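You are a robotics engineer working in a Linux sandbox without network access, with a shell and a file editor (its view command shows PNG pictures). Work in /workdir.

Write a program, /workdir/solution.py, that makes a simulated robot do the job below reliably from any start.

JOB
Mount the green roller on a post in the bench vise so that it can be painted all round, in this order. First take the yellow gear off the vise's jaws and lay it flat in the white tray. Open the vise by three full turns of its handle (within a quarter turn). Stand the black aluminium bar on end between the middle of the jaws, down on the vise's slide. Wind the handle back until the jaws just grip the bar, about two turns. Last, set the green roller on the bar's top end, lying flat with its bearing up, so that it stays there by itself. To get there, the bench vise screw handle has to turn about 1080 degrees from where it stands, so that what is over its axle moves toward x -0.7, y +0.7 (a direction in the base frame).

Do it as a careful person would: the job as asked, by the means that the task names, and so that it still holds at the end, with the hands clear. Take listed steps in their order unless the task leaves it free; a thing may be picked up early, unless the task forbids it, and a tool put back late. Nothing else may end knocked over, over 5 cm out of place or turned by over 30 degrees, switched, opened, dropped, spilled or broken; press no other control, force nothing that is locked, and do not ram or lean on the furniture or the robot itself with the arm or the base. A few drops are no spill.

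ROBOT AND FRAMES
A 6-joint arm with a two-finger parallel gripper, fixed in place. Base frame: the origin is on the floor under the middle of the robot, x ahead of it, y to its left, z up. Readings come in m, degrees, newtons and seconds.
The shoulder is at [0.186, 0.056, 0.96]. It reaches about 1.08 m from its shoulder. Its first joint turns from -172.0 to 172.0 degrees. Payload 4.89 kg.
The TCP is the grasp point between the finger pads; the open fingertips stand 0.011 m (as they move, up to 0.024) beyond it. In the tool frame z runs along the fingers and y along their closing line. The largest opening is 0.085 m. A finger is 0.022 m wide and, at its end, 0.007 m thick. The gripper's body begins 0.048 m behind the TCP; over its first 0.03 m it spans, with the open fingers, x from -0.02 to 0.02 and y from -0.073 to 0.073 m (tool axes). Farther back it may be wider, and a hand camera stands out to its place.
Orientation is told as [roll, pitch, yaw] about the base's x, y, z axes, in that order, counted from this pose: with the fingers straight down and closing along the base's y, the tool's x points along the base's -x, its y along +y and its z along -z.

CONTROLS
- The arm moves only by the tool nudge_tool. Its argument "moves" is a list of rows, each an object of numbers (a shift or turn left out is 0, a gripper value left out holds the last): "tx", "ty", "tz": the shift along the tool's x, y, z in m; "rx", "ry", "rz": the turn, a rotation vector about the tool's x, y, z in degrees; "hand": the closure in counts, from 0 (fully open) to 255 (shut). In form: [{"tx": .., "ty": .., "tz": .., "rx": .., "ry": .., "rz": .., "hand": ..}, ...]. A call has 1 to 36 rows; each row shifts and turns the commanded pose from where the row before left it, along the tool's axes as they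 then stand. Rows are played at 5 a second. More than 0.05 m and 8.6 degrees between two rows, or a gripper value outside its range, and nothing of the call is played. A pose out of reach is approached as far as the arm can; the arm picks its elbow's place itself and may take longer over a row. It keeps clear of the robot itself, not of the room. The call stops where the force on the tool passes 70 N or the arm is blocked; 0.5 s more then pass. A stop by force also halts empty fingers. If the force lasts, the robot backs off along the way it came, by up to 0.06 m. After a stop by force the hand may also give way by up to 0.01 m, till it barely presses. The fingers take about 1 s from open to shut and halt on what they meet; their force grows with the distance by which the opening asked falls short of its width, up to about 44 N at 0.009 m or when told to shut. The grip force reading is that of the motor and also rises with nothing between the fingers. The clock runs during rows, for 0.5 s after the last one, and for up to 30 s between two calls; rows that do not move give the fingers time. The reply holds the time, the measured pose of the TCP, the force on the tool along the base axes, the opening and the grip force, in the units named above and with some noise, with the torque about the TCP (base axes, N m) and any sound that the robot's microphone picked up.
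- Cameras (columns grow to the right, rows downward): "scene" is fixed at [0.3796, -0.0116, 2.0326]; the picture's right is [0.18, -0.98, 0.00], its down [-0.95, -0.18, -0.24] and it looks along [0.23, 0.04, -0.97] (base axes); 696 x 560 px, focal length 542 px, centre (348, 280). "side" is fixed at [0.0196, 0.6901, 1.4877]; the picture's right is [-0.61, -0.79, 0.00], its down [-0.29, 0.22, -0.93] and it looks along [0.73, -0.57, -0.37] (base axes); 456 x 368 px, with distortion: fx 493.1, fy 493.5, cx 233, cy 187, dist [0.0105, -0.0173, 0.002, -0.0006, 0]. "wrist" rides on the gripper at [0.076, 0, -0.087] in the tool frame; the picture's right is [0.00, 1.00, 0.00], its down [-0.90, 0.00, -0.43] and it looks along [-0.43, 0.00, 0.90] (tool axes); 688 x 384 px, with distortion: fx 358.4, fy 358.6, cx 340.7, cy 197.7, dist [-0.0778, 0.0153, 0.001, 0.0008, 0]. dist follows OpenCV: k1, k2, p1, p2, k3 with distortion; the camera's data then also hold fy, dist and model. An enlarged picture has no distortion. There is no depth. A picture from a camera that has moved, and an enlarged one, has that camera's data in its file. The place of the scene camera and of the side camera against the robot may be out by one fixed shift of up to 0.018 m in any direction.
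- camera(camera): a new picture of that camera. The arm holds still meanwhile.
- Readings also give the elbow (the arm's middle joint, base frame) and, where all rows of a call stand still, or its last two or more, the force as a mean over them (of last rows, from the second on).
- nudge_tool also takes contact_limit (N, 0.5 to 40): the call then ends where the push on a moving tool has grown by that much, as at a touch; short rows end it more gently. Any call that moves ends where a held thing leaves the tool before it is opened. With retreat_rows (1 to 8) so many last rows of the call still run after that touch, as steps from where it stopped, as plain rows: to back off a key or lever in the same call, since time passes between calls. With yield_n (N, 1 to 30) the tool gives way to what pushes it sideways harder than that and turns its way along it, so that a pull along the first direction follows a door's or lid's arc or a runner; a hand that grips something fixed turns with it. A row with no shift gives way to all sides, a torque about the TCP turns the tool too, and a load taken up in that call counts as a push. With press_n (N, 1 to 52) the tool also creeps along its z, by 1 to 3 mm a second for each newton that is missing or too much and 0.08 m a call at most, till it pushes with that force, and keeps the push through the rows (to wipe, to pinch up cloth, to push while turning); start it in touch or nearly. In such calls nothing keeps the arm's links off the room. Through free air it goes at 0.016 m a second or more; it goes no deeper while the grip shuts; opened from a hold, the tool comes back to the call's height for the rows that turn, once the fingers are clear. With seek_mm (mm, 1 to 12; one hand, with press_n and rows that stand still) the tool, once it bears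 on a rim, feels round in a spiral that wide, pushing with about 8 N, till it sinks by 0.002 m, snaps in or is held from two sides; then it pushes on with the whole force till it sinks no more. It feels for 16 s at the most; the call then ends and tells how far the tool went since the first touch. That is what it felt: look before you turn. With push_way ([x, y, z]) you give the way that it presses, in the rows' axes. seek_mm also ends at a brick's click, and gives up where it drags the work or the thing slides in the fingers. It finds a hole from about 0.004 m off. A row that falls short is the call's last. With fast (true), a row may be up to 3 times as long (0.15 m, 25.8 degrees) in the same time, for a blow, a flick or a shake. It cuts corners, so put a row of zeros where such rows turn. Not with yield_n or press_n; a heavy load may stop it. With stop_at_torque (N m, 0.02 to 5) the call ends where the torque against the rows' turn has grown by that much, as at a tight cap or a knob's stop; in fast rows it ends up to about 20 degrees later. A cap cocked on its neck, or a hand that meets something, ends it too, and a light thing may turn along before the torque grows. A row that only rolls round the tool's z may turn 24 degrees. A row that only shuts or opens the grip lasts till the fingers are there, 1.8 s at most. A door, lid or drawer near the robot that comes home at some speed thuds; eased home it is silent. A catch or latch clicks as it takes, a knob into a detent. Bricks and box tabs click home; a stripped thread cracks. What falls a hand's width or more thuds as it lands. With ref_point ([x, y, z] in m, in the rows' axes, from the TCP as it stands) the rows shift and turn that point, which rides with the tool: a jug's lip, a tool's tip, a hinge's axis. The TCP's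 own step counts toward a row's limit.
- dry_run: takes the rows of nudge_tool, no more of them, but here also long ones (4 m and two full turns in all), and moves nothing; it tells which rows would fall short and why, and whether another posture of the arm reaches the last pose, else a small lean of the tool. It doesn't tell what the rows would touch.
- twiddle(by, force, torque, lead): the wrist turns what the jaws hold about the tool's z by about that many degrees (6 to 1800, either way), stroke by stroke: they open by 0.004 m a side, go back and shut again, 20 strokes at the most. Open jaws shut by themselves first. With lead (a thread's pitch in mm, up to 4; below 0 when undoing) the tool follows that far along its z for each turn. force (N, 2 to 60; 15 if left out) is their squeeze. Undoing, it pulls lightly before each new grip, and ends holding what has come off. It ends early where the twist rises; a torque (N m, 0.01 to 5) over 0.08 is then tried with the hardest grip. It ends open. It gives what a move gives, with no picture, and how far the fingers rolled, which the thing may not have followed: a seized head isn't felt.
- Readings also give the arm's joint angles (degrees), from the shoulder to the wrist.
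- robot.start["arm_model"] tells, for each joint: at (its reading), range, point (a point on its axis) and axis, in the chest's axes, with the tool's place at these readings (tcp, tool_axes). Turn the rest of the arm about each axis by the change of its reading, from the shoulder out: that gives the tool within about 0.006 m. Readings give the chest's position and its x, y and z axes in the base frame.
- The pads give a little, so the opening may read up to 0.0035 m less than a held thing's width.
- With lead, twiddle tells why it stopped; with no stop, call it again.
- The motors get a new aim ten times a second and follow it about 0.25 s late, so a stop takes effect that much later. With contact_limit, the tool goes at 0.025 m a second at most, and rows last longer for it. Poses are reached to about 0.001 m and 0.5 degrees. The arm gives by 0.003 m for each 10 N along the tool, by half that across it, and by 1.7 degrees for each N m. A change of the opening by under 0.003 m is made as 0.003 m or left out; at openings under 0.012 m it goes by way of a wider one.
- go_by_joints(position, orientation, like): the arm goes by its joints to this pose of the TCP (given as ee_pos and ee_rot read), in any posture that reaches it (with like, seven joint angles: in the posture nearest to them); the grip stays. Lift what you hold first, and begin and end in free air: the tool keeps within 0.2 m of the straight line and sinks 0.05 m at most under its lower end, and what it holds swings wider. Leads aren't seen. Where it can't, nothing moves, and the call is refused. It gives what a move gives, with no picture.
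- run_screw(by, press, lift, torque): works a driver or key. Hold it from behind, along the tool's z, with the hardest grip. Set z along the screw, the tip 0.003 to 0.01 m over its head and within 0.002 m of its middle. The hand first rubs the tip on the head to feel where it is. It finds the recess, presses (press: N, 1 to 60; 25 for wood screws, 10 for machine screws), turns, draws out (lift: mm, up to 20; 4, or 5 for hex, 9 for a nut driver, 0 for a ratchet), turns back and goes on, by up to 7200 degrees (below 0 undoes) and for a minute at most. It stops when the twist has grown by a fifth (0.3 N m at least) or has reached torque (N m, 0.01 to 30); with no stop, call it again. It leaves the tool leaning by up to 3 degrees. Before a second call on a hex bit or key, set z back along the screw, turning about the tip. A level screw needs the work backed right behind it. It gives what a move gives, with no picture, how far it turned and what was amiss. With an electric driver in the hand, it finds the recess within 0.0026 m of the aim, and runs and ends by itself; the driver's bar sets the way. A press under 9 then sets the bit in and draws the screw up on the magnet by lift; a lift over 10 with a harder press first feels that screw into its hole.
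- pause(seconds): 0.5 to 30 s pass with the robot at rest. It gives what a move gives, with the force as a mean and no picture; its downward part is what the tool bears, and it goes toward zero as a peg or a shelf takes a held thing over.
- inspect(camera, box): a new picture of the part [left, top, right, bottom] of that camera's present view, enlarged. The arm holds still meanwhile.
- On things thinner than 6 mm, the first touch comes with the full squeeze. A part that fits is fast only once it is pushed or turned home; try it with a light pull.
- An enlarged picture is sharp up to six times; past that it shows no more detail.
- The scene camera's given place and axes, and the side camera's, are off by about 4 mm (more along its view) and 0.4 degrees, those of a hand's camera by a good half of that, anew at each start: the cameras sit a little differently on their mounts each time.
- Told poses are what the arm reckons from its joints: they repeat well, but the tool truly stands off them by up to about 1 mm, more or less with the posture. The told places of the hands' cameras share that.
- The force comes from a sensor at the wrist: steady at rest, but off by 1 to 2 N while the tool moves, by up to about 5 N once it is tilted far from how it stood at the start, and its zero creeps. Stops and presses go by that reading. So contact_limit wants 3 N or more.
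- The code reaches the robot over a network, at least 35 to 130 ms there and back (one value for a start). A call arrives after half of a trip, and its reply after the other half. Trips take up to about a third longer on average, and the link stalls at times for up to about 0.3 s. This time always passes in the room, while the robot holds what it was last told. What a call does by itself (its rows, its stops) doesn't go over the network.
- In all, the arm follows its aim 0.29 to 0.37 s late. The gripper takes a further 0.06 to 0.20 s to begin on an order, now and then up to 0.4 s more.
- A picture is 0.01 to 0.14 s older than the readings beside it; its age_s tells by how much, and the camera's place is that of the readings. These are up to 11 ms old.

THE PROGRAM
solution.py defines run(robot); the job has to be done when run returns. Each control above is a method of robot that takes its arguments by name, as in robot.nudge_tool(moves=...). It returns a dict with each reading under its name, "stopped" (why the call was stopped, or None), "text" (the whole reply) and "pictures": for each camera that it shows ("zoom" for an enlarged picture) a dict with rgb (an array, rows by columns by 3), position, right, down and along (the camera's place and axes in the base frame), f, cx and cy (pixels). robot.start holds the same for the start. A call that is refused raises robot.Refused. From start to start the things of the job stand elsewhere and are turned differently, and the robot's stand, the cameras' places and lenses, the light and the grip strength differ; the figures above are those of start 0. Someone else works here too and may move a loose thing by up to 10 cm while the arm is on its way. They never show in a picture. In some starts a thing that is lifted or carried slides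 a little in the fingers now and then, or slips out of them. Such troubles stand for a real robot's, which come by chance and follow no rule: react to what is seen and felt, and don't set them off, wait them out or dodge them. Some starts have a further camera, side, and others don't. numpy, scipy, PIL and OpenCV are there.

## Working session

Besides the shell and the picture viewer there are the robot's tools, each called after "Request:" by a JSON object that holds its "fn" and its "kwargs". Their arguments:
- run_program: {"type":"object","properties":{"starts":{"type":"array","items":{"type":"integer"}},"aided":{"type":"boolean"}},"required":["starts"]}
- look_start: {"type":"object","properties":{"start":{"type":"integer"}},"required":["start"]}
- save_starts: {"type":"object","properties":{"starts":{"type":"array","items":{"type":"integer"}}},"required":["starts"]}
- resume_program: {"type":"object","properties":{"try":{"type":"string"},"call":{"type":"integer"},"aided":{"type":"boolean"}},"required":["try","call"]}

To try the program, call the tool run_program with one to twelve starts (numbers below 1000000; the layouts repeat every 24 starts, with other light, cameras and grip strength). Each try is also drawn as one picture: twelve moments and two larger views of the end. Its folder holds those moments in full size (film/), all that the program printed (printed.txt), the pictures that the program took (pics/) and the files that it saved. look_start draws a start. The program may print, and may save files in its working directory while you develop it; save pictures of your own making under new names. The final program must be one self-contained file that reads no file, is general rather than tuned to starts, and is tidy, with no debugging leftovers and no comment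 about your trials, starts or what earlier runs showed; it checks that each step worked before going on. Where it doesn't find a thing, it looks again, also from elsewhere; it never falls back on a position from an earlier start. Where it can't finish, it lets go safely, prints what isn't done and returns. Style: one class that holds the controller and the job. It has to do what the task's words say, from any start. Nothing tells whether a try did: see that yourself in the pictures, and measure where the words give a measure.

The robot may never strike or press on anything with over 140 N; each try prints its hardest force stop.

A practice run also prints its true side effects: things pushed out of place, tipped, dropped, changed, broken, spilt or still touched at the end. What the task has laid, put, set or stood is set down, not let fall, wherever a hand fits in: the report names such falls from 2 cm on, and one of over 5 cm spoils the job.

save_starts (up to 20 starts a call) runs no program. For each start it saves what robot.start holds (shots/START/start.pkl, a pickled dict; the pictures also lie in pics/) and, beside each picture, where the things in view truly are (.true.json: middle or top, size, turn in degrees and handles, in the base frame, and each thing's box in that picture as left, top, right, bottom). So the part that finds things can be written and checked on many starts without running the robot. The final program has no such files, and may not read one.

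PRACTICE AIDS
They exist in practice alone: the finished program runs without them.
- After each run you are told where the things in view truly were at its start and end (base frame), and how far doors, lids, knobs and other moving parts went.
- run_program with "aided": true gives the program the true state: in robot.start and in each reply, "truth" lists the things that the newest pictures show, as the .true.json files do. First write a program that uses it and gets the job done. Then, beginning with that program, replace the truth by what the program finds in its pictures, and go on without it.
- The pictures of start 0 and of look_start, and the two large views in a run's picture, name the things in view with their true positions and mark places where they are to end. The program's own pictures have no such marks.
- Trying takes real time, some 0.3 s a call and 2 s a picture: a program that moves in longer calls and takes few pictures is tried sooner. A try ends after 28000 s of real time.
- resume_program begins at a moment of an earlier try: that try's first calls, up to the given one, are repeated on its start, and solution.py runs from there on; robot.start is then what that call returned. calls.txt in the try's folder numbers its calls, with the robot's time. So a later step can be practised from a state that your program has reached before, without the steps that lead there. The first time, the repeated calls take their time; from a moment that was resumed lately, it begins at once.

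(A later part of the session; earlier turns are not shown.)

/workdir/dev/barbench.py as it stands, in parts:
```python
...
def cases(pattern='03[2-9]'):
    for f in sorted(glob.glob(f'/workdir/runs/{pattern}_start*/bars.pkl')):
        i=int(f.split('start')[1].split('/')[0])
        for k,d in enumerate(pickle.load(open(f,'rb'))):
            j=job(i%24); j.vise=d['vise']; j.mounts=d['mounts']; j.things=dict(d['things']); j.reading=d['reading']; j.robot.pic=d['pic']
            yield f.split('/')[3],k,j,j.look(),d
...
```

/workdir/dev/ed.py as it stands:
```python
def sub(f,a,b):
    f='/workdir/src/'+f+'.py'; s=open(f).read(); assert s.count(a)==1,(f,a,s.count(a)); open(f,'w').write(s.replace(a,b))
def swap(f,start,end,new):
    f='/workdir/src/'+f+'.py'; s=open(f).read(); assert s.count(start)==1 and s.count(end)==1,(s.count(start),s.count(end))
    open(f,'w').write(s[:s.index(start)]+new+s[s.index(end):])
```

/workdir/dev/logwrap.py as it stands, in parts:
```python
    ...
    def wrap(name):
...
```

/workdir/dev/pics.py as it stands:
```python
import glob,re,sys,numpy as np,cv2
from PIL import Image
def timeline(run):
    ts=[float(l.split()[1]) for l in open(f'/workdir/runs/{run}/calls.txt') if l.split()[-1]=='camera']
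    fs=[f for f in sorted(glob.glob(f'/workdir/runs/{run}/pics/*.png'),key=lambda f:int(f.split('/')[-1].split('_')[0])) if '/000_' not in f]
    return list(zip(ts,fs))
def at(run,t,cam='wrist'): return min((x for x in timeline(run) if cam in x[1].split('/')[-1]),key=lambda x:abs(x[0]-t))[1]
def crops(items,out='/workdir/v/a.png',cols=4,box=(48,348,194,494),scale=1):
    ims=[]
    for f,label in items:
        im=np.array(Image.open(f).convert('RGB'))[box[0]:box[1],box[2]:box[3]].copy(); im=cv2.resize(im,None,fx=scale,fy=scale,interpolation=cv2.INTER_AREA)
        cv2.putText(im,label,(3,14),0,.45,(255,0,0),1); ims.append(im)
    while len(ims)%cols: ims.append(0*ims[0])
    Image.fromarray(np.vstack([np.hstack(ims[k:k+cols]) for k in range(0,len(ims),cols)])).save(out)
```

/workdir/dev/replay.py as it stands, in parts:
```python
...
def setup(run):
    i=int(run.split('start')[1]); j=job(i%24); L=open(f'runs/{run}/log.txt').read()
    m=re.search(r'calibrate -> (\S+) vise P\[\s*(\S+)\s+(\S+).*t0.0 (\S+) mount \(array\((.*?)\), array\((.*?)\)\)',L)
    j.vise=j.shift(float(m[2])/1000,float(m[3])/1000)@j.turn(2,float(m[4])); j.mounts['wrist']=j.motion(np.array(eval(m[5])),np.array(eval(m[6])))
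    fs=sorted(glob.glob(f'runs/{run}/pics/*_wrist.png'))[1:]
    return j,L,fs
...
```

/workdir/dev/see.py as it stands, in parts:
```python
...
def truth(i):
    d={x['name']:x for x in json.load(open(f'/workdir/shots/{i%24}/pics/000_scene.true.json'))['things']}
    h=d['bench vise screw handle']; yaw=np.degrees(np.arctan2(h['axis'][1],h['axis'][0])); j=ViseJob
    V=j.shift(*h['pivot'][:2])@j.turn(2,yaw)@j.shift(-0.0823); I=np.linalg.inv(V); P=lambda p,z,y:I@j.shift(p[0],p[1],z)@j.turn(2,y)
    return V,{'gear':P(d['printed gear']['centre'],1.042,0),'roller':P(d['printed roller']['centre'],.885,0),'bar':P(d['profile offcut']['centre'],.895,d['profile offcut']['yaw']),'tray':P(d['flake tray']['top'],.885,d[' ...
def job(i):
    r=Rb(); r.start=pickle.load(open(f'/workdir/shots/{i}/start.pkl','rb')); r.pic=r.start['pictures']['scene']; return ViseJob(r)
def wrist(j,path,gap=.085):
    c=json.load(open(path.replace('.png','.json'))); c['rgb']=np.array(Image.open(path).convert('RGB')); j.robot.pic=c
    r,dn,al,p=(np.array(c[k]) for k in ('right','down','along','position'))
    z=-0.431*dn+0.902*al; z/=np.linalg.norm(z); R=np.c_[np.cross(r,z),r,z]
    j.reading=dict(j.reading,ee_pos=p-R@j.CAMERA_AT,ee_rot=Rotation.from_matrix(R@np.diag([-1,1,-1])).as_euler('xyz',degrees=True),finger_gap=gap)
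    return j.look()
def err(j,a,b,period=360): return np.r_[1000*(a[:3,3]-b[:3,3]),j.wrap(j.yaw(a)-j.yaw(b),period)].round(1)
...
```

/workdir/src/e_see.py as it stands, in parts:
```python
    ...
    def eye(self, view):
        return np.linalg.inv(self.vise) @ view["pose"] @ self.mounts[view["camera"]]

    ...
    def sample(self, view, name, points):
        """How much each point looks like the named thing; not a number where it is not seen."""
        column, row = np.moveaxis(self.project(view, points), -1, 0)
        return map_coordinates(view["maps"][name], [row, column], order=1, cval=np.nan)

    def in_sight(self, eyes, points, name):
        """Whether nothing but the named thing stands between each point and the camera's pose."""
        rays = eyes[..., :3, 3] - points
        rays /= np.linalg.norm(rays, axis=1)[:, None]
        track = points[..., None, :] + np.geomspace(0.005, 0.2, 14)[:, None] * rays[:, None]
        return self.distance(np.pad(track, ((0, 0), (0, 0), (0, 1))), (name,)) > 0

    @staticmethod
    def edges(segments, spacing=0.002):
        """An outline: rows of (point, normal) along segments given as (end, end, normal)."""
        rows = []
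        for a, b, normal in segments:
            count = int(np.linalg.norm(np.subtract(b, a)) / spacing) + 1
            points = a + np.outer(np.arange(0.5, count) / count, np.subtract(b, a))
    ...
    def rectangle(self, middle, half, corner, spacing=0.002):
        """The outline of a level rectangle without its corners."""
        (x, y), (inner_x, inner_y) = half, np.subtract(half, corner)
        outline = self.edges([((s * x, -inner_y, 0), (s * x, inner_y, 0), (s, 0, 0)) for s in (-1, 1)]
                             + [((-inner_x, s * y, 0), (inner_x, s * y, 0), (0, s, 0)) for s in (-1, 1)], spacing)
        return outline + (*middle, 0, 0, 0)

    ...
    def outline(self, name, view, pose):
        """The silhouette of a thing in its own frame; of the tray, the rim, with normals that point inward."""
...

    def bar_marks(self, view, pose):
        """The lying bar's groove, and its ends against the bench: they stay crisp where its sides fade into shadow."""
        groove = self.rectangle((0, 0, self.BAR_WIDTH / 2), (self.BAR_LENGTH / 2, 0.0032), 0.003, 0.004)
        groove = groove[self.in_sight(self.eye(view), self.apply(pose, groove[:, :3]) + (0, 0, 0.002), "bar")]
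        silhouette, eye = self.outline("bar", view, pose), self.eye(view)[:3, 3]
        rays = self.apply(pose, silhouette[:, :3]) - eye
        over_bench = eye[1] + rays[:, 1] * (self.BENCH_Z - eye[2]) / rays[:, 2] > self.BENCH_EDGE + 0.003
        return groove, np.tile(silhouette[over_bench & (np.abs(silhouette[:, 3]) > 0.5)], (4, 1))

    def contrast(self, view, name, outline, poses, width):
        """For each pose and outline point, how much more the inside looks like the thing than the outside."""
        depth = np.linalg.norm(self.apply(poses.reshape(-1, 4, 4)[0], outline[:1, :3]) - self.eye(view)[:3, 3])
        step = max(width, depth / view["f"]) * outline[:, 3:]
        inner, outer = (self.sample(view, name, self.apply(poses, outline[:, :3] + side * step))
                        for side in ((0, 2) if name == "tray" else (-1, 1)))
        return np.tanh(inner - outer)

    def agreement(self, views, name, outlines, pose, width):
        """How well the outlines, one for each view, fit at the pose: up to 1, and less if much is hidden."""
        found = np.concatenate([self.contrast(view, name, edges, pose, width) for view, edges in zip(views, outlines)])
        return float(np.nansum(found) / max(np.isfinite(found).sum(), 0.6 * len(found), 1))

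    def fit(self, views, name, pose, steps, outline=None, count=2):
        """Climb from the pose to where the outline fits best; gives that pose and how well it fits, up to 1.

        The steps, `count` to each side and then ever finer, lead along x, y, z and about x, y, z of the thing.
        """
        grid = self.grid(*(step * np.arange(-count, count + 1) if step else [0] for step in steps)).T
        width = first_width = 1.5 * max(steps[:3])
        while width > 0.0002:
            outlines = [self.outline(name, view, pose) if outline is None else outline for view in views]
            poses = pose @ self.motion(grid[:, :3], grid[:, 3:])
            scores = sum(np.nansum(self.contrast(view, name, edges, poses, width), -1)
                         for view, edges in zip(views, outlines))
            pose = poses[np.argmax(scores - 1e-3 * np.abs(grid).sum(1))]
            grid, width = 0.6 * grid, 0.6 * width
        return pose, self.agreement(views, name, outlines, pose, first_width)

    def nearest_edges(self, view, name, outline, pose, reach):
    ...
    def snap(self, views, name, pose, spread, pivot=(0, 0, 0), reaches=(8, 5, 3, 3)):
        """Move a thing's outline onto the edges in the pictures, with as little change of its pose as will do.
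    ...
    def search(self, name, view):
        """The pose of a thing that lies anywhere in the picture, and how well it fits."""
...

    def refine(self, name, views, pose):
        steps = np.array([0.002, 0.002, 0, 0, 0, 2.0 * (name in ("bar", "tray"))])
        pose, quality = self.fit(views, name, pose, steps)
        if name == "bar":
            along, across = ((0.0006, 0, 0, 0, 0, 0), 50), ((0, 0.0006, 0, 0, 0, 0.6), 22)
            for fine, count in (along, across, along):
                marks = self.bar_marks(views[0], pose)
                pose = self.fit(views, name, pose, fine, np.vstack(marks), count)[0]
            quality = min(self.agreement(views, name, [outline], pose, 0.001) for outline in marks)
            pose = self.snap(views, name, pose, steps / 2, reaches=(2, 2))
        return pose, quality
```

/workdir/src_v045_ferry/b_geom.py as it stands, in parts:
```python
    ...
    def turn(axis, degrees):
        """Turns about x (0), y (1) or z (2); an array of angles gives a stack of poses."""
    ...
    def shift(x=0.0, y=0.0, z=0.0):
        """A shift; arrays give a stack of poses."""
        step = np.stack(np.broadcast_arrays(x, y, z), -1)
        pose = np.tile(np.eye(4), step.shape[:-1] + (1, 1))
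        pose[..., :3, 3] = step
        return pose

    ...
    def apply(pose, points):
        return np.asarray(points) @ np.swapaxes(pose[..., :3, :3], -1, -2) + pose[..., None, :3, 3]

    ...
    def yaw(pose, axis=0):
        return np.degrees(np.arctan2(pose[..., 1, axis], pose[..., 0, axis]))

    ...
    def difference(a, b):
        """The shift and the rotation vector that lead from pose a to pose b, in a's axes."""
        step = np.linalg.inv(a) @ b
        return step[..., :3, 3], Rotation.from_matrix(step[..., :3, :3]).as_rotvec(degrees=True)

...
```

View /workdir/v/a.png

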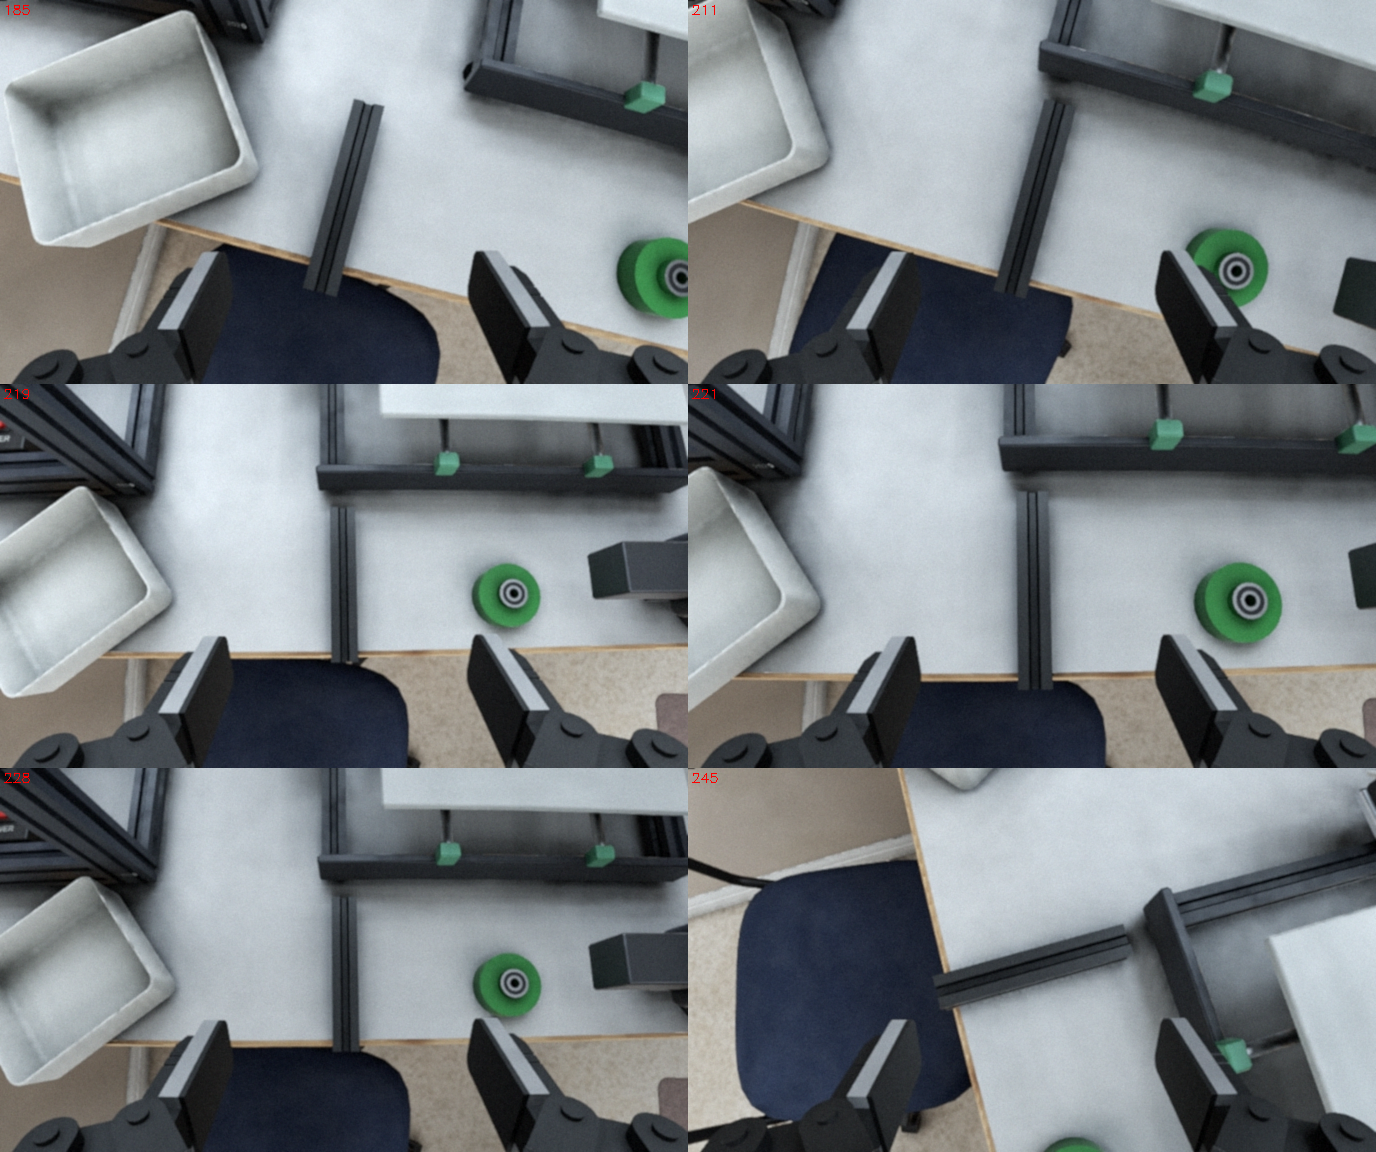

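```bash
cd /workdir && cat dev/see.py dev/replay.py; cat dev/logwrap.py | head -70; ls dev
```

```text
import pickle,json,sys,time,glob,os
src=''.join(open(f'/workdir/src/{n}.py').read() for n in ('a_head','b_geom','c_motion','d_plan','e_see','f_job'))
exec(src)
from PIL import Image
np.set_printoptions(precision=4,suppress=True,linewidth=200)
class Rb:
    def camera(s,camera): return {'pictures':{camera:s.pic}}
def truth(i):
    d={x['name']:x for x in json.load(open(f'/workdir/shots/{i%24}/pics/000_scene.true.json'))['things']}
    h=d['bench vise screw handle']; yaw=np.degrees(np.arctan2(h['axis'][1],h['axis'][0])); j=ViseJob
    V=j.shift(*h['pivot'][:2])@j.turn(2,yaw)@j.shift(-0.0823); I=np.linalg.inv(V); P=lambda p,z,y:I@j.shift(p[0],p[1],z)@j.turn(2,y)
    return V,{'gear':P(d['printed gear']['centre'],1.042,0),'roller':P(d['printed roller']['centre'],.885,0),'bar':P(d['profile offcut']['centre'],.895,d['profile offcut']['yaw']),'tray':P(d['flake tray']['top'],.885,d['flake tray']['yaw']+90)}
def job(i):
    r=Rb(); r.start=pickle.load(open(f'/workdir/shots/{i}/start.pkl','rb')); r.pic=r.start['pictures']['scene']; return ViseJob(r)
def wrist(j,path,gap=.085):
    c=json.load(open(path.replace('.png','.json'))); c['rgb']=np.array(Image.open(path).convert('RGB')); j.robot.pic=c
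    r,dn,al,p=(np.array(c[k]) for k in ('right','down','along','position'))
    z=-0.431*dn+0.902*al; z/=np.linalg.norm(z); R=np.c_[np.cross(r,z),r,z]
    j.reading=dict(j.reading,ee_pos=p-R@j.CAMERA_AT,ee_rot=Rotation.from_matrix(R@np.diag([-1,1,-1])).as_euler('xyz',degrees=True),finger_gap=gap)
    return j.look()
def err(j,a,b,period=360): return np.r_[1000*(a[:3,3]-b[:3,3]),j.wrap(j.yaw(a)-j.yaw(b),period)].round(1)
def draw(j,view,rows,scale=1):
    im=np.array(view['rgb']).copy(); im[np.isnan(view['maps']['vise'])]//=2
    for p in j.project(view,rows): cv2.circle(im,(int(p[0]*8),int(p[1]*8)),6,(255,0,0),-1,cv2.LINE_AA,3)
    return cv2.resize(im,None,fx=scale,fy=scale,interpolation=cv2.INTER_AREA)
SHOTS=sorted(int(os.path.basename(d)) for d in glob.glob('/workdir/shots/*'))
def calibrated(run):
    i=int(run.split('start')[1]); j=job(i); T,th=truth(i); V,q=j.spot_vise(j.look('scene')); j.vise=V
    fs=sorted(glob.glob(run+'/pics/*_wrist.png')); vs=[wrist(j,f) for f in fs[2:5]]
    j.vise=V@j.spot_vise(vs[0])[0]; j.calibrate(vs); return j,T,th,fs,vs
import sys,re; sys.path.insert(0,'/workdir/dev')
from see import *
def setup(run):
    i=int(run.split('start')[1]); j=job(i%24); L=open(f'runs/{run}/log.txt').read()
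    m=re.search(r'calibrate -> (\S+) vise P\[\s*(\S+)\s+(\S+).*t0.0 (\S+) mount \(array\((.*?)\), array\((.*?)\)\)',L)
    j.vise=j.shift(float(m[2])/1000,float(m[3])/1000)@j.turn(2,float(m[4])); j.mounts['wrist']=j.motion(np.array(eval(m[5])),np.array(eval(m[6])))
    fs=sorted(glob.glob(f'runs/{run}/pics/*_wrist.png'))[1:]
    return j,L,fs
def near(j,fs,p):
    best=[]
    for f in fs:
        c=json.load(open(f.replace('.png','.json')))
        r,dn,al,pp=(np.array(c[k]) for k in ('right','down','along','position'))
        z=-0.431*dn+0.902*al; z/=np.linalg.norm(z); R=np.c_[np.cross(r,z),r,z]
        best.append(np.linalg.norm(j.apply(np.linalg.inv(j.vise),[pp-R@j.CAMERA_AT])[0]-p))
    return fs[int(np.argmin(best))]
if __name__=='__main__':
  ims=[]
  for run in ('016_start3','016_start10','016_start5','016_start1'):
    j,L,fs=setup(run)
    for m in re.finditer(r'look_at \((\S+), 0, 1.042\) bar .*tool P\[\s*(\S+)\s+(\S+)\s+(\S+?)\s*\].*\n.*post \[\s*(\S+)\s+(\S+)',L):
        f=near(j,fs,np.array([float(m[k]) for k in (2,3,4)])/1000); v=wrist(j,f)
        j.handle_angle=(2*float(m[1])-.016)/.004*360
        pose=j.shift(float(m[5])-j.jaw_gap/2,float(m[6]))@j.standing_bar(90)
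        o=j.outline('bar',v,pose); im=draw(j,v,j.apply(pose,o[:,:3]))
        c=j.project(v,pose[None,:3,3]+(0,0,.03))[0].astype(int)
        ims.append(cv2.resize(np.pad(im,((100,100),(0,0),(0,0)))[c[1]+20:c[1]+180,c[0]-75:c[0]+75],None,fx=2,fy=2))
  Image.fromarray(np.vstack([np.hstack(ims[:4]),np.hstack(ims[4:])])).save('v/a.png')


# ---- development logging
def run(robot):
    import traceback, time, functools
    np.set_printoptions(precision=4, suppress=True, linewidth=200)
    f = open('log.txt', 'w'); depth = [0]
    def short(j, x):
        if isinstance(x, np.ndarray):
            if x.shape == (4, 4): return f"P{(1000*x[:3,3]).round(1)} y{j.yaw(x):.0f} t{np.degrees(np.arccos(np.clip(abs(x[2,2]),0,1))):.1f}"
            return str(x) if x.size < 8 else f"arr{x.shape}"
        if isinstance(x, dict): return x.get('camera', 'dict')
        if isinstance(x, (list, tuple)): return '(' + ', '.join(short(j, y) for y in x[:6]) + ')'
        if isinstance(x, float): return f"{x:.4g}"
        return 'fn' if callable(x) else str(x)[:45]
    class Counting:
        n = 0
        def __getattr__(s, k):
            v = getattr(robot, k)
            if k in ('nudge_tool', 'camera', 'pause', 'inspect'):
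                def call(**kw):
                    Counting.n += 1; r = v(**kw)
                    if r.get('stopped'): print('  ' * depth[0], f"#{Counting.n} STOP", r['stopped'][:70], np.round(r['contact_force'], 1), r['finger_gap'], file=f)
                    if k != 'camera' and 'truth' in r: Counting.truth = r['truth']
                    return r
                return call
            return v
    def wrap(name):
        inner = getattr(ViseJob, name)
        def outer(j, *a, **k):
            t = time.process_time(); depth[0] += 1; extra = ''
            try: r = inner(j, *a, **k)
            finally: depth[0] -= 1
            if name == 'refine' and depth[0] and job.in_search: return r
            if name in ('has_slid', 'take') and j.held: extra = f"grip {(1000*j.held[1][:3,3]).round(1)} load {short(j, j.tool @ j.held[1])} gap {j.opening:.4f} {j.reading['finger_force']}N"
            if name in ('calibrate',): extra = f"vise {short(j, j.vise)} {j.yaw(j.vise):.2f} mount {j.difference(np.eye(4), j.mounts['wrist'])}"
            if name in ('lower',): extra = f"dz {1000*(j.tool[2,3]-a[0][2,3]):.1f}"
            if name == 'push_on_handle': extra = f'ang {a[0]:.0f}'
            if name in ('bar_stands',): extra = f"post {j.post}"
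            if name in ('look_at',): extra = f"tool {short(j, j.tool)}"
            if name in ('has_lost_load',) and not r: return r
            print('  ' * depth[0], f"#{Counting.n} [{j.reading['time']:.0f}] {name}", *[short(j, x) for x in a if not isinstance(x, (dict, list)) and name not in ('deliver','plan_release','push_on_handle','wind')], '->', short(j, r), extra, f"({time.process_time()-t:.1f}s)", file=f, flush=True)
            return r
        setattr(ViseJob, name, outer)
    search = ViseJob.search
    def search2(j, *a):
        j.in_search = True
        try: return search(j, *a)
        finally: j.in_search = False
    ViseJob.search = search2; ViseJob.in_search = False
    for name in ('spot_vise calibrate search refine look_at find has_moved has_slid plan_transfer take has_lost_load lower deliver '
                 'plan_release plan_stroke plan_bar_shift move_tray fetch_tray plan_crank wind push_on_handle look_at_gap bar_stands measure_post').split(): wrap(name)
    job = ViseJob(Counting())
    try: job.run()
    except Exception: traceback.print_exc(file=f); print(traceback.format_exc()[-400:])
    f.close()
barbench.py
barcollect.py
barexp.py
barexp2.py
barneg.py
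barprof.py
barq.py
barscene.py
barview.py
both.sh
boxes.py
brief.py
calq.py
chk.py
cr.py
dims.py
droptest.py
e1.py
e2.py
ed.py
fake.py
helper.py
inh2.py
inh3.py
inh4.py
inh5.py
inhand.py
inhand2.py
inhand3.py
job_aided.py
job_slide.py
kin.py
kin_only.py
l19.py
l19b.py
l19c.py
l19d.py
l19e.py
l19f.py
l19g.py
l19h.py
l19i.py
l19j.py
l19k.py
lay.py
logwrap.py
mc.py
moves.py
offl.py
ov.py
pics.py
plans.py
probe1.py
replay.py
rt.py
s3.py
see.py
sheet.py
show.py
t.py
t2.py
t_scene.py
t_wrist.py
traybench.py
traypics.py
tri.py
vis.py
```

```bash
cd /workdir && cat dev/barbench.py dev/barcollect.py; cat > dev/barend.py <<'EOF'
import sys; sys.path.insert(0,'/workdir/dev')
from replay import *
from pics import at
r='048_start19'; j,L,fs=setup(r)
true=j.shift(-.3800,.0023,.895)@j.turn(2,90.3)
j.things={'bar':true}
for t in (211,219,221,228,231,245):
    v=wrist(j,at(r,t))
    m=j.bar_marks(v,true); print(t,len(m[0]),len(m[1]),[round(j.agreement([v],'bar',[o],true,.001),2) for o in m], err(j,j.refine('bar',[v],true)[0],true), round(j.refine('bar',[v],true)[1],2), err(j,j.search('bar',v)[0],true,180))
    xs=np.arange(.05,.085,.002)
    for y in (0,.007): 
        print('   far ',y,j.sample(v,'bar',j.apply(true,[(x,y,.01) for x in xs])).round(1))
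        print('   near',y,j.sample(v,'bar',j.apply(true,[(-x,y,.01) for x in xs])).round(1))
EOF
python3 dev/barend.py
```

```text
import sys; sys.path.insert(0,'/workdir/dev')
from see import *
def cases(pattern='03[2-9]'):
    for f in sorted(glob.glob(f'/workdir/runs/{pattern}_start*/bars.pkl')):
        i=int(f.split('start')[1].split('/')[0])
        for k,d in enumerate(pickle.load(open(f,'rb'))):
            j=job(i%24); j.vise=d['vise']; j.mounts=d['mounts']; j.things=dict(d['things']); j.reading=d['reading']; j.robot.pic=d['pic']
            yield f.split('/')[3],k,j,j.look(),d
if __name__=='__main__':
    last=None
    for run,k,j,v,d in cases(*sys.argv[1:2]):
        if run!=last: print('\n'+run,end=' '); last=run
        if d['kind']=='look': p,q=j.search('bar',v)
        else: p,q=j.refine('bar',[v],d['bar'])
        if p is None: print('none',end=' | '); continue
        m,s=j.difference(d['bar'],p); s=j.wrap(s[2],180)
        print(f"{'A' if d['kind']!='look' else ''}y{1000*d['bar'][1,3]:.0f} q{q:.2f} {1000*m[0]:.1f},{1000*m[1]:.1f},{s:.1f}",end=' | ')


# ---- development: gather labelled views of the bar near the printer
def run(robot):
    import pickle, traceback
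    data = []
    class Spy:
        pic = None; truth = {}
        def __getattr__(s, k):
            v = getattr(robot, k)
            if k == 'camera':
                def call(**kw):
                    r = v(**kw); Spy.pic = r['pictures'][kw['camera']]
                    t = r.get('truth') or []
                    t = t['things'] if isinstance(t, dict) else t
                    Spy.truth.update({x['name']: x for x in t})
                    return r
                return call
            return v
    j = ViseJob(Spy())
    def true_bar():
        t = Spy.truth['profile offcut']
        return np.linalg.inv(j.vise) @ j.shift(*t['centre'][:2], .895) @ j.turn(2, t['yaw'])
    def note(kind):
        r = {k: v for k, v in j.reading.items() if k not in ('pictures', 'truth')}
        data.append(dict(kind=kind, pic=Spy.pic, reading=r, vise=j.vise, mounts=dict(j.mounts), things=dict(j.things), bar=true_bar()))
    def round_of_looks(n):
        j.things['bar'] = true_bar()
        for k in range(n):
            p = j.things['bar'][:3, 3] + (0, -0.06 * (k % 3 == 2), 0)
            j.look_at(p, 'bar', headings=[h % 360 for h in range(60 * k, 60 * k + 91, 15)]); note('look')
            j.things['bar'] = true_bar()
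        try:
            grasp = (j.plan_transfer('bar') or [])[0]
        except IndexError as e:
            print('no plan', j.things['bar'][:2, 3], j.yaw(j.things['bar'])); return
        j.set_hand(j.widest(grasp, 'bar')); j.travel(j.shift(z=.035) @ grasp); j.look(); note('above')
    def lay(x, y, yaw):
        bar = true_bar(); goal = j.shift(x, y, .895) @ j.turn(2, j.yaw(bar) + j.wrap(yaw - j.yaw(bar), 180))
        j.things['bar'] = goal
        grasps, _, take = j.bar_grasps((0.0, 0.025, 0.048), (-30, -15, 0, 15, 30, 45), (0.003, 0.008, 0.012), (-20, -13, -7, 0, 7, 13, 20))
        j.things['bar'] = bar
        for k in np.argsort(take)[:min(60, np.isfinite(take).sum())]:
            g = bar @ np.linalg.inv(goal) @ grasps[k]; track = j.shift(z=.004) @ j.line([g, grasps[k]], .008)
            if j.room_along(track, .02, ('bar', np.linalg.inv(g) @ bar)) > .0002 and j.room_at((j.shift(z=.035) @ g)[None], .03)[0] > 0: break
        else: print('cannot lay', x, y, yaw); return False
        j.set_hand(j.widest(g, 'bar')); j.travel(j.shift(z=.035) @ g); j.move(g, step=.005, contact_limit=8); j.set_hand(0)
        j.held = 'bar', np.linalg.inv(g) @ bar; j.deliver(track, grasps[k], False); j.look_at(goal[:3, 3], 'bar'); return True
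    try:
        j.survey(); j.look('scene'); j.handle_angle = 1080; j.things.pop('gear', None)
        round_of_looks(1); j.rise()
        for target in ((-.205, .052, -6), (-.26, .055, 0), (-.33, .052, 4), (-.20, .045, -18), (-.3, .02, 60), (-.22, -.03, 10)):
            j.look_at(true_bar()[:3, 3], 'bar')
            if lay(*target): round_of_looks(1); j.rise()
    except Exception: print(traceback.format_exc()[-600:])
    pickle.dump(data, open('bars.pkl', 'wb')); print(len(data), '')
211 60 44 [0.84, 0.2] [0.4 1.4 0.  0.3] 0.07 [ 17.2 -30.1   0.   27.9]
   far  0 [3.1 3.1 3.  2.9 3.4 3.3 2.7 2.3 2.5 2.6 3.3 4.7 4.4 4.  3.7 3.7 3.8 3.7]
   near 0 [4.  4.3 4.  4.1 4.  4.  4.  4.  3.9 4.  3.9 4.  4.  4.  3.9 3.9 3.7 3.8]
   far  0.007 [2.5 2.5 2.5 2.5 2.3 2.2 2.4 2.5 2.6 3.  3.7 4.5 4.2 4.  3.7 3.5 3.7 3.7]
   near 0.007 [3.3 3.2 3.2 3.2 3.1 3.2 3.9 3.9 4.  4.1 4.  4.1 4.2 4.  4.  3.8 4.  3.7]
219 60 44 [0.73, -0.02] [0.4 3.9 0.  0.3] 0.43 [0.4 3.8 0.  0.3]
   far  0 [2.3 2.3 2.2 2.2 2.7 2.7 2.5 2.4 2.6 3.3 4.1 4.4 4.4 4.1 4.  4.  3.9 3.8]
   near 0 [3.9 3.9 3.9 3.9 3.7 3.7 5.3 6.  5.7 5.3 5.  4.8 4.5 4.4 4.2 4.2 4.  3.9]
   far  0.007 [1.8 1.8 1.8 1.7 2.  2.7 2.6 2.5 2.7 3.3 4.  4.3 4.5 4.2 4.  4.  4.  3.9]
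   near 0.007 [2.9 2.9 2.8 2.9 2.9 3.  5.  5.7 5.4 5.2 4.7 4.4 4.5 4.3 4.3 4.1 4.1 3.9]
221 60 44 [0.87, -0.07] [0.  5.7 0.  0.2] 0.45 [0.  5.6 0.  0.2]
   far  0 [2.1 2.  2.  1.9 2.9 2.9 2.7 2.5 2.5 3.1 4.  4.6 4.6 4.3 4.1 4.2 4.1 4. ]
   near 0 [4.1 4.1 4.1 4.1 4.  3.8 4.4 4.3 4.2 3.9 3.8 3.7 3.7 3.6 3.8 4.  3.7 3.6]
   far  0.007 [1.6 1.6 1.6 1.6 1.9 2.9 3.  2.6 2.6 3.1 3.7 4.4 4.7 4.2 4.1 4.  3.9 3.9]
   near 0.007 [3.2 3.2 3.2 3.2 3.2 3.4 4.4 4.4 4.1 4.  4.  3.9 3.7 3.7 3.8 3.8 3.6 3.8]
228 60 44 [0.74, -0.01] [ 0.3 -6.   0.   0.2] 0.37 [ 16.7 -43.6   0.   27.9]
   far  0 [2.4 2.4 2.3 2.4 3.  3.  2.7 2.6 2.6 3.1 4.2 4.8 4.4 4.1 4.  4.  4.  3.8]
   near 0 [3.9 4.  4.  3.9 3.8 3.9 5.4 5.5 5.  4.8 4.7 4.6 4.6 4.5 4.  3.9 3.8 3.6]
   far  0.007 [2.  1.9 1.9 1.9 2.1 2.5 2.5 2.5 2.6 3.1 4.1 4.6 4.6 4.3 4.1 3.9 3.9 3.8]
   near 0.007 [3.  3.  3.  3.  3.  3.2 4.9 5.4 5.1 4.8 4.7 4.6 4.5 4.4 4.1 3.9 3.8 3.7]
231 60 44 [0.85, -0.09] [0.  4.7 0.  0.2] 0.35 [0.  4.9 0.  0.2]
   far  0 [1.9 1.9 1.9 1.9 2.9 2.8 2.5 2.4 2.7 3.6 4.6 4.8 4.6 4.4 4.1 4.2 4.  4. ]
   near 0 [3.8 3.9 4.  3.9 3.8 4.  5.  4.7 4.6 4.5 4.3 3.9 3.8 3.8 3.9 3.9 3.8 3.7]
   far  0.007 [1.6 1.6 1.5 1.6 1.8 2.8 2.5 2.5 2.8 3.6 4.2 4.7 4.6 4.2 4.  4.  4.  3.9]
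   near 0.007 [3.1 3.1 3.1 3.1 3.1 3.3 4.8 4.6 4.5 4.4 4.1 4.  3.8 3.8 3.8 3.7 3.7 3.6]
245 60 44 [0.45, 0.19] [ 0.7 24.8  0.   0.3] 0.31 [ 0.7 28.   0.   0.3]
   far  0 [3.1 2.9 2.8 2.8 3.6 3.4 2.9 2.8 2.9 3.3 3.9 4.3 4.1 4.  4.  3.9 3.9 3.9]
   near 0 [4.4 4.3 4.4 4.  3.9 3.8 3.7 3.8 3.8 3.8 3.8 3.8 3.8 3.7 3.8 3.7 3.8 3.6]
   far  0.007 [2.3 2.4 2.3 2.3 1.7 1.2 1.3 1.5 2.  2.3 2.7 3.3 4.  3.8 3.7 3.6 3.7 3.9]
   near 0.007 [3.  2.9 2.8 2.8 2.9 2.9 3.8 3.7 3.7 3.7 3.7 3.7 3.8 3.9 3.9 3.8 3.7 3.7]
```

```bash
cd /workdir && python3 - <<'EOF'
import sys; sys.path.insert(0,'dev')
from see import *
j=job(0)
for i in range(24):
    V,th=truth(i); print(i,*['%s (%.0f %.0f y%.0f)'%(n,*(1000*th[n][:2,3]),j.yaw(th[n])%180) for n in ('bar','roller','tray')])
EOF
ls runs/*/bars.pkl | wc -l
```

```text
0 bar (-367 -10 y153) roller (-487 5 y135) tray (-606 10 y0)
1 bar (-264 18 y138) roller (-487 5 y0) tray (-607 10 y0)
2 bar (-302 3 y167) roller (-487 5 y90) tray (-691 3 y148)
3 bar (-288 11 y16) roller (-487 5 y90) tray (-621 -3 y171)
4 bar (-276 8 y99) roller (-487 5 y135) tray (-698 4 y17)
5 bar (-397 20 y110) roller (-487 5 y0) tray (-607 10 y0)
6 bar (-384 -22 y15) roller (-487 5 y135) tray (-650 3 y164)
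7 bar (-355 -33 y160) roller (-487 5 y90) tray (-601 5 y167)
8 bar (-248 52 y4) roller (-487 5 y90) tray (-607 10 y0)
9 bar (-359 51 y170) roller (-487 5 y135) tray (-630 16 y179)
10 bar (-379 47 y14) roller (-487 5 y45) tray (-607 9 y0)
11 bar (-290 11 y121) roller (-487 5 y135) tray (-609 -1 y92)
12 bar (-249 29 y146) roller (-487 5 y0) tray (-607 10 y0)
13 bar (-300 -13 y40) roller (-487 5 y135) tray (-606 10 y0)
14 bar (-322 41 y149) roller (-487 5 y135) tray (-606 10 y0)
15 bar (-251 -15 y37) roller (-487 5 y90) tray (-607 10 y0)
16 bar (-257 26 y47) roller (-487 5 y0) tray (-675 -9 y174)
17 bar (-238 -25 y174) roller (-487 5 y0) tray (-607 10 y0)
18 bar (-247 -11 y43) roller (-487 5 y0) tray (-607 10 y0)
19 bar (-362 -19 y41) roller (-487 5 y0) tray (-691 1 y25)
20 bar (-337 -20 y42) roller (-487 5 y0) tray (-625 -7 y173)
21 bar (-246 -23 y148) roller (-487 5 y0) tray (-597 2 y77)
22 bar (-344 31 y16) roller (-487 5 y0) tray (-607 10 y0)
23 bar (-272 38 y8) roller (-487 5 y0) tray (-607 10 y0)
14
```

```bash
cd /workdir && cat > dev/barall.py <<'EOF'
import sys; sys.path.insert(0,'/workdir/dev')
from replay import *
from pics import timeline
import barbench
def normal():
    for run in sorted(os.path.basename(d) for d in glob.glob('/workdir/runs/0[234]*_start*')):
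        if not os.path.exists(f'/workdir/runs/{run}/log.txt') or int(run[:3])<26: continue
        try: j,L,fs=setup(run)
        except Exception: continue
        i=int(run.split('start')[1]); V,th=truth(i)
        calls=[l.split() for l in open(f'/workdir/runs/{run}/calls.txt')]
        cams=[int(c[0]) for c in calls if c[-1]=='camera']; files=[f for t,f in timeline(run)]
        if len(cams)!=len(files): continue
        m=re.search(r'#(\d+) \[\d+\] look_at \[.*\] bar -> wrist.*\n.*search bar -> \(P\[\s*(\S+)\s+(\S+)\s+\S+\s*\] y(\S+) t0.0, (\S+)\)',L)
        if not m or int(m[1]) not in cams: continue
        p=np.array([float(m[2]),float(m[3])])/1000
        if np.linalg.norm(p-th['bar'][:2,3])>.004: continue
        f=files[cams.index(int(m[1]))]
        if 'wrist' not in f: continue
        j.things={k:th[k] for k in ('tray',)}
        yield run,j,wrist(j,f),j.shift(*p,.895)@j.turn(2,j.yaw(th['bar'])),'look'
def special():
    from pics import at
    j,L,fs=setup('048_start19'); true=j.shift(-.3800,.0023,.895)@j.turn(2,90.3); j.things={}
    for t in (211,219,221,228,231,245): yield '048_19',j,wrist(j,at('048_start19',t)),true,'look'
    true=j.shift(-.4591,-.0101,.895)@j.turn(2,90)
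    for t in (185,187): yield '048_19b',j,wrist(j,at('048_start19',t)),true,'look'
    true=j.shift(-.3776,-.016,.895)@j.turn(2,67.7)
    for t in (127,130): yield '048_19c',j,wrist(j,at('048_start19',t)),true,'look'
    j,L,fs=setup('047_start43'); j.things={}; true=j.shift(-.3402,-.010,.895)@j.turn(2,60)
    for t in (230,232,240): yield '047_43',j,wrist(j,at('047_start43',t)),true,'look'
def labelled():
    for run,k,j,v,d in barbench.cases('0[3-4]?'): yield run,j,v,d['bar'],d['kind']
if __name__=='__main__':
    out=[]
    for src_ in (special,labelled,normal):
        for run,j,v,true,kind in src_():
            p,q=j.search('bar',v) if kind=='look' else j.refine('bar',[v],true)
            if p is None: out.append((run,kind,0,99,99,99)); continue
            m,s=j.difference(true,p); out.append((run,kind,q,1000*m[0],1000*m[1],j.wrap(s[2],180)))
    pickle.dump(out,open(sys.argv[1],'wb'))
    for kind in ('look','above'):
        a=np.array([o[2:] for o in out if o[1]==kind]); good=(abs(a[:,1])<3)&(abs(a[:,2])<2.5)&(abs(a[:,3])<3)
        print(kind,len(a),'accepted good',(good&(a[:,0]>.42)).sum(),'accepted bad',(~good&(a[:,0]>.42)).sum(),'rejected',(a[:,0]<=.42).sum(),'q pct',np.percentile(a[:,0],(5,25,50)).round(2),'rms',np.sqrt((a[good,1:]**2).mean(0)).round(2))
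    for o in out:
        if o[2]<.5 or abs(o[3])>3 or abs(o[4])>2.5 or abs(o[5])>3: print(o[0],o[1],np.round(o[2:],2))
EOF
time python3 dev/barall.py /tmp/base.pkl; cat dev/barneg.py
```

```text
look 224 accepted good 210 accepted bad 6 rejected 8 q pct [0.46 0.74 0.83] rms [0.71 0.64 0.48]
above 22 accepted good 16 accepted bad 2 rejected 4 q pct [0.36 0.53 0.68] rms [1.03 1.04 0.56]
048_19 look [  0.11 -30.18 -17.    27.95]
048_19 look [ 0.43  3.77 -0.38  0.28]
048_19 look [ 0.44  5.62 -0.06  0.15]
048_19 look [  0.16 -43.65 -16.52  27.87]
048_19 look [ 0.37  4.86 -0.07  0.24]
048_19 look [ 0.   28.04 -0.86  0.28]
032_start113 look [ 0.77 -0.28  2.62 -0.49]
033_start106 look [ 0.48  0.81 -0.01  0.51]
033_start106 look [ 0.24  0.62 -0.26 -0.54]
033_start113 look [ 0.69  0.57  2.64 -1.14]
033_start113 look [ 0.5  -0.65 22.03  0.16]
033_start113 look [ 0.5   0.81  2.76 -1.07]
033_start113 look [ 0.43 -0.65  2.19  0.48]
033_start113 look [  0.   -27.47  45.23  16.77]
034_start1 above [ 0.6  -3.12 -0.86 -0.48]
034_start1 above [ 0.57 -5.93  0.3   0.13]
034_start1 above [ 0.38 -0.65 -0.16  0.36]
034_start106 above [ 0.    0.68  6.07 18.65]
034_start113 above [ 0.41 -0.23  0.59 -0.93]
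034_start113 above [ 0.36 -0.03  1.77 -1.27]
034_start128 above [ 0.42 -0.23  0.22 -0.11]
036_start131 look [0.42 0.02 0.06 0.81]
038_start148 look [  0.    77.35 -10.88 -13.  ]
038_start155 look [ 0.45 -0.06 -0.1   0.62]
import sys; sys.path.insert(0,'/workdir/dev')
from replay import *
part=int(sys.argv[1])
for r in sorted(glob.glob('/workdir/runs/03[17]_*'))[part::2]:
    run=os.path.basename(r); j,L,fs=setup(run); i=int(run.split('start')[1]); T,th=truth(i); out=[]
    for f in fs:
        j.things={k:v for k,v in th.items() if k in('tray',)}
        v=wrist(j,f); p,q=j.search('bar',v)
        if q>.2 and np.linalg.norm((p-th['bar'])[:2,3])>.015: out.append(f"{f[-13:-10]}:{q:.2f}@{1000*p[0,3]:.0f},{1000*p[1,3]:.0f},{j.yaw(p):.0f}")
    print(run,*out)
real	2m39.710s
user	2m34.723s
sys	0m4.119s
```

```bash
cd /workdir && cp -r src src_v048 && cat > /tmp/e1.py <<'EOF'
import sys; sys.path.insert(0,'/workdir/dev')
from ed import *
swap('e_see','    def bar_marks(self, view, pose):','    def contrast(self','''    def groove_outline(self, view, pose):
        """The edges of the lying bar's groove, which stay crisp where its sides fade into shadow."""
        groove = self.rectangle((0, 0, self.BAR_WIDTH / 2), (self.BAR_LENGTH / 2, 0.0032), 0.003, 0.004)
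        return groove[self.in_sight(self.eye(view), self.apply(pose, groove[:, :3]) + (0, 0, 0.002), "bar")]

''')
s=open('/workdir/src/e_see.py').read()
s=s[:s.index('    def refine(self')]+'''    def fit_ends(self, view, pose):
        """Slide the lying bar's outline lengthwise onto its ends, which may lie before light or dark; and the fit."""
        poses, silhouette = pose @ self.shift(np.arange(-0.03, 0.03, 0.0003)), self.outline("bar", view, pose)
        groove, ends = (self.contrast(view, "bar", marks, poses, 0.001)
                        for marks in (self.groove_outline(view, pose), silhouette[np.abs(silhouette[:, 3]) > 0.5]))
        ends = np.maximum(ends, -float(__import__("os").environ.get("K", 0.7)) * ends)
        best = np.argmax(np.nansum(groove, 1) + 4 * np.nansum(ends, 1))
        return poses[best], min(self.share(groove[best]), self.share(ends[best]))

    def refine(self, name, views, pose):
        steps = np.array([0.002, 0.002, 0, 0, 0, 2.0 * (name in ("bar", "tray"))])
        pose, quality = self.fit(views, name, pose, steps)
        if name == "bar":
            pose = self.fit_ends(views[0], pose)[0]
            pose = self.fit(views, name, pose, (0, 0.0006, 0, 0, 0, 0.6), self.groove_outline(views[0], pose), 22)[0]
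            pose, quality = self.fit_ends(views[0], pose)
            pose = self.snap(views, name, pose, steps / 2, reaches=(2, 2))
        return pose, quality
'''
open('/workdir/src/e_see.py','w').write(s)
swap('e_see','    def agreement(self','    def fit(self','''    @staticmethod
    def share(contrasts):
        """How well an outline fits as a whole: up to 1, and less if much of it is hidden."""
        return float(np.nansum(contrasts) / max(np.isfinite(contrasts).sum(), 0.6 * len(contrasts), 1))

''')
sub('e_see','''        return pose, self.agreement(views, name, outlines, pose, first_width)
''','''        found = [self.contrast(view, name, edges, pose, first_width) for view, edges in zip(views, outlines)]
        return pose, self.share(np.concatenate(found))
''')
EOF
python3 /tmp/e1.py; grep -n agreement src/*.py; (K=0.7 python3 dev/barall.py /tmp/k7.pkl > /tmp/k7.txt &  K=1 python3 dev/barall.py /tmp/k10.pkl > /tmp/k10.txt; wait); cat /tmp/k7.txt /tmp/k10.txt
```

```text
look 224 accepted good 208 accepted bad 3 rejected 13 q pct [0.38 0.71 0.82] rms [0.73 0.63 0.48]
above 22 accepted good 20 accepted bad 1 rejected 1 q pct [0.45 0.63 0.71] rms [1.07 1.02 0.57]
048_19 look [ 0.31 -0.86 -0.42  0.25]
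048_19 look [ 0.44 -1.67 -0.41  0.28]
048_19 look [ 0.38 -0.66 -0.08  0.15]
048_19 look [ 0.42 -1.59 -0.28  0.22]
048_19 look [ 0.45 -0.85 -0.08  0.18]
048_19 look [ 0.33 -1.38 -0.99  0.28]
032_start106 look [ 0.23 -2.22 20.04  0.68]
032_start113 look [ 0.76 -0.29  2.63 -0.49]
032_start9 look [  0.23   0.56 -13.06   0.52]
033_start106 look [ 0.31 -0.11 20.07  0.76]
033_start106 look [ 0.31 -0.93 19.82  0.43]
033_start106 look [ 0.43  0.71 -0.27 -0.54]
033_start113 look [ 0.67  0.5   2.68 -1.12]
033_start113 look [ 0.49 -0.44 22.51 -0.55]
033_start113 look [ 0.19 -1.55 23.01 -0.98]
033_start113 look [ 0.19 -2.74 22.84 -0.2 ]
033_start113 look [ 0.06 36.8  66.8  27.15]
033_start128 look [ 0.21 -0.46 13.65 -0.11]
033_start23 look [ 0.2  -0.41 13.21  0.1 ]
034_start1 above [ 0.63 -3.14 -0.86 -0.48]
034_start106 above [  0.   -13.37  23.88  13.68]
034_start113 above [ 0.45 -0.25  0.58 -0.96]
034_start113 above [ 0.46  0.94  1.73 -1.31]
look 224 accepted good 211 accepted bad 3 rejected 10 q pct [0.46 0.75 0.82] rms [0.73 0.63 0.48]
above 22 accepted good 20 accepted bad 1 rejected 1 q pct [0.45 0.65 0.72] rms [1.06 1.02 0.57]
048_19 look [ 0.41 -0.86 -0.42  0.25]
048_19 look [ 0.43 -1.38 -0.99  0.28]
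032_start106 look [ 0.33 26.99 20.32  0.44]
032_start113 look [ 0.76 -0.29  2.63 -0.49]
032_start9 look [  0.23   0.56 -13.06   0.52]
033_start106 look [  0.33 -50.54  18.99   1.  ]
033_start106 look [ 0.31 -0.93 19.82  0.43]
033_start106 look [ 0.47  0.63 -0.27 -0.54]
033_start113 look [ 0.67  0.5   2.68 -1.12]
033_start113 look [ 0.49 -0.44 22.51 -0.55]
033_start113 look [ 0.23 -1.55 23.02 -0.98]
033_start113 look [ 0.19 -2.74 22.84 -0.2 ]
033_start113 look [ 0.06 36.8  66.8  27.15]
033_start128 look [  0.28 -14.1   13.68  -0.12]
033_start23 look [ 0.2  -0.41 13.21  0.1 ]
033_start23 look [ 0.46  0.48 -0.43  0.34]
034_start1 above [ 0.63 -3.14 -0.86 -0.48]
034_start106 above [  0.   -13.37  23.88  13.68]
034_start113 above [ 0.45 -0.25  0.58 -0.96]
```

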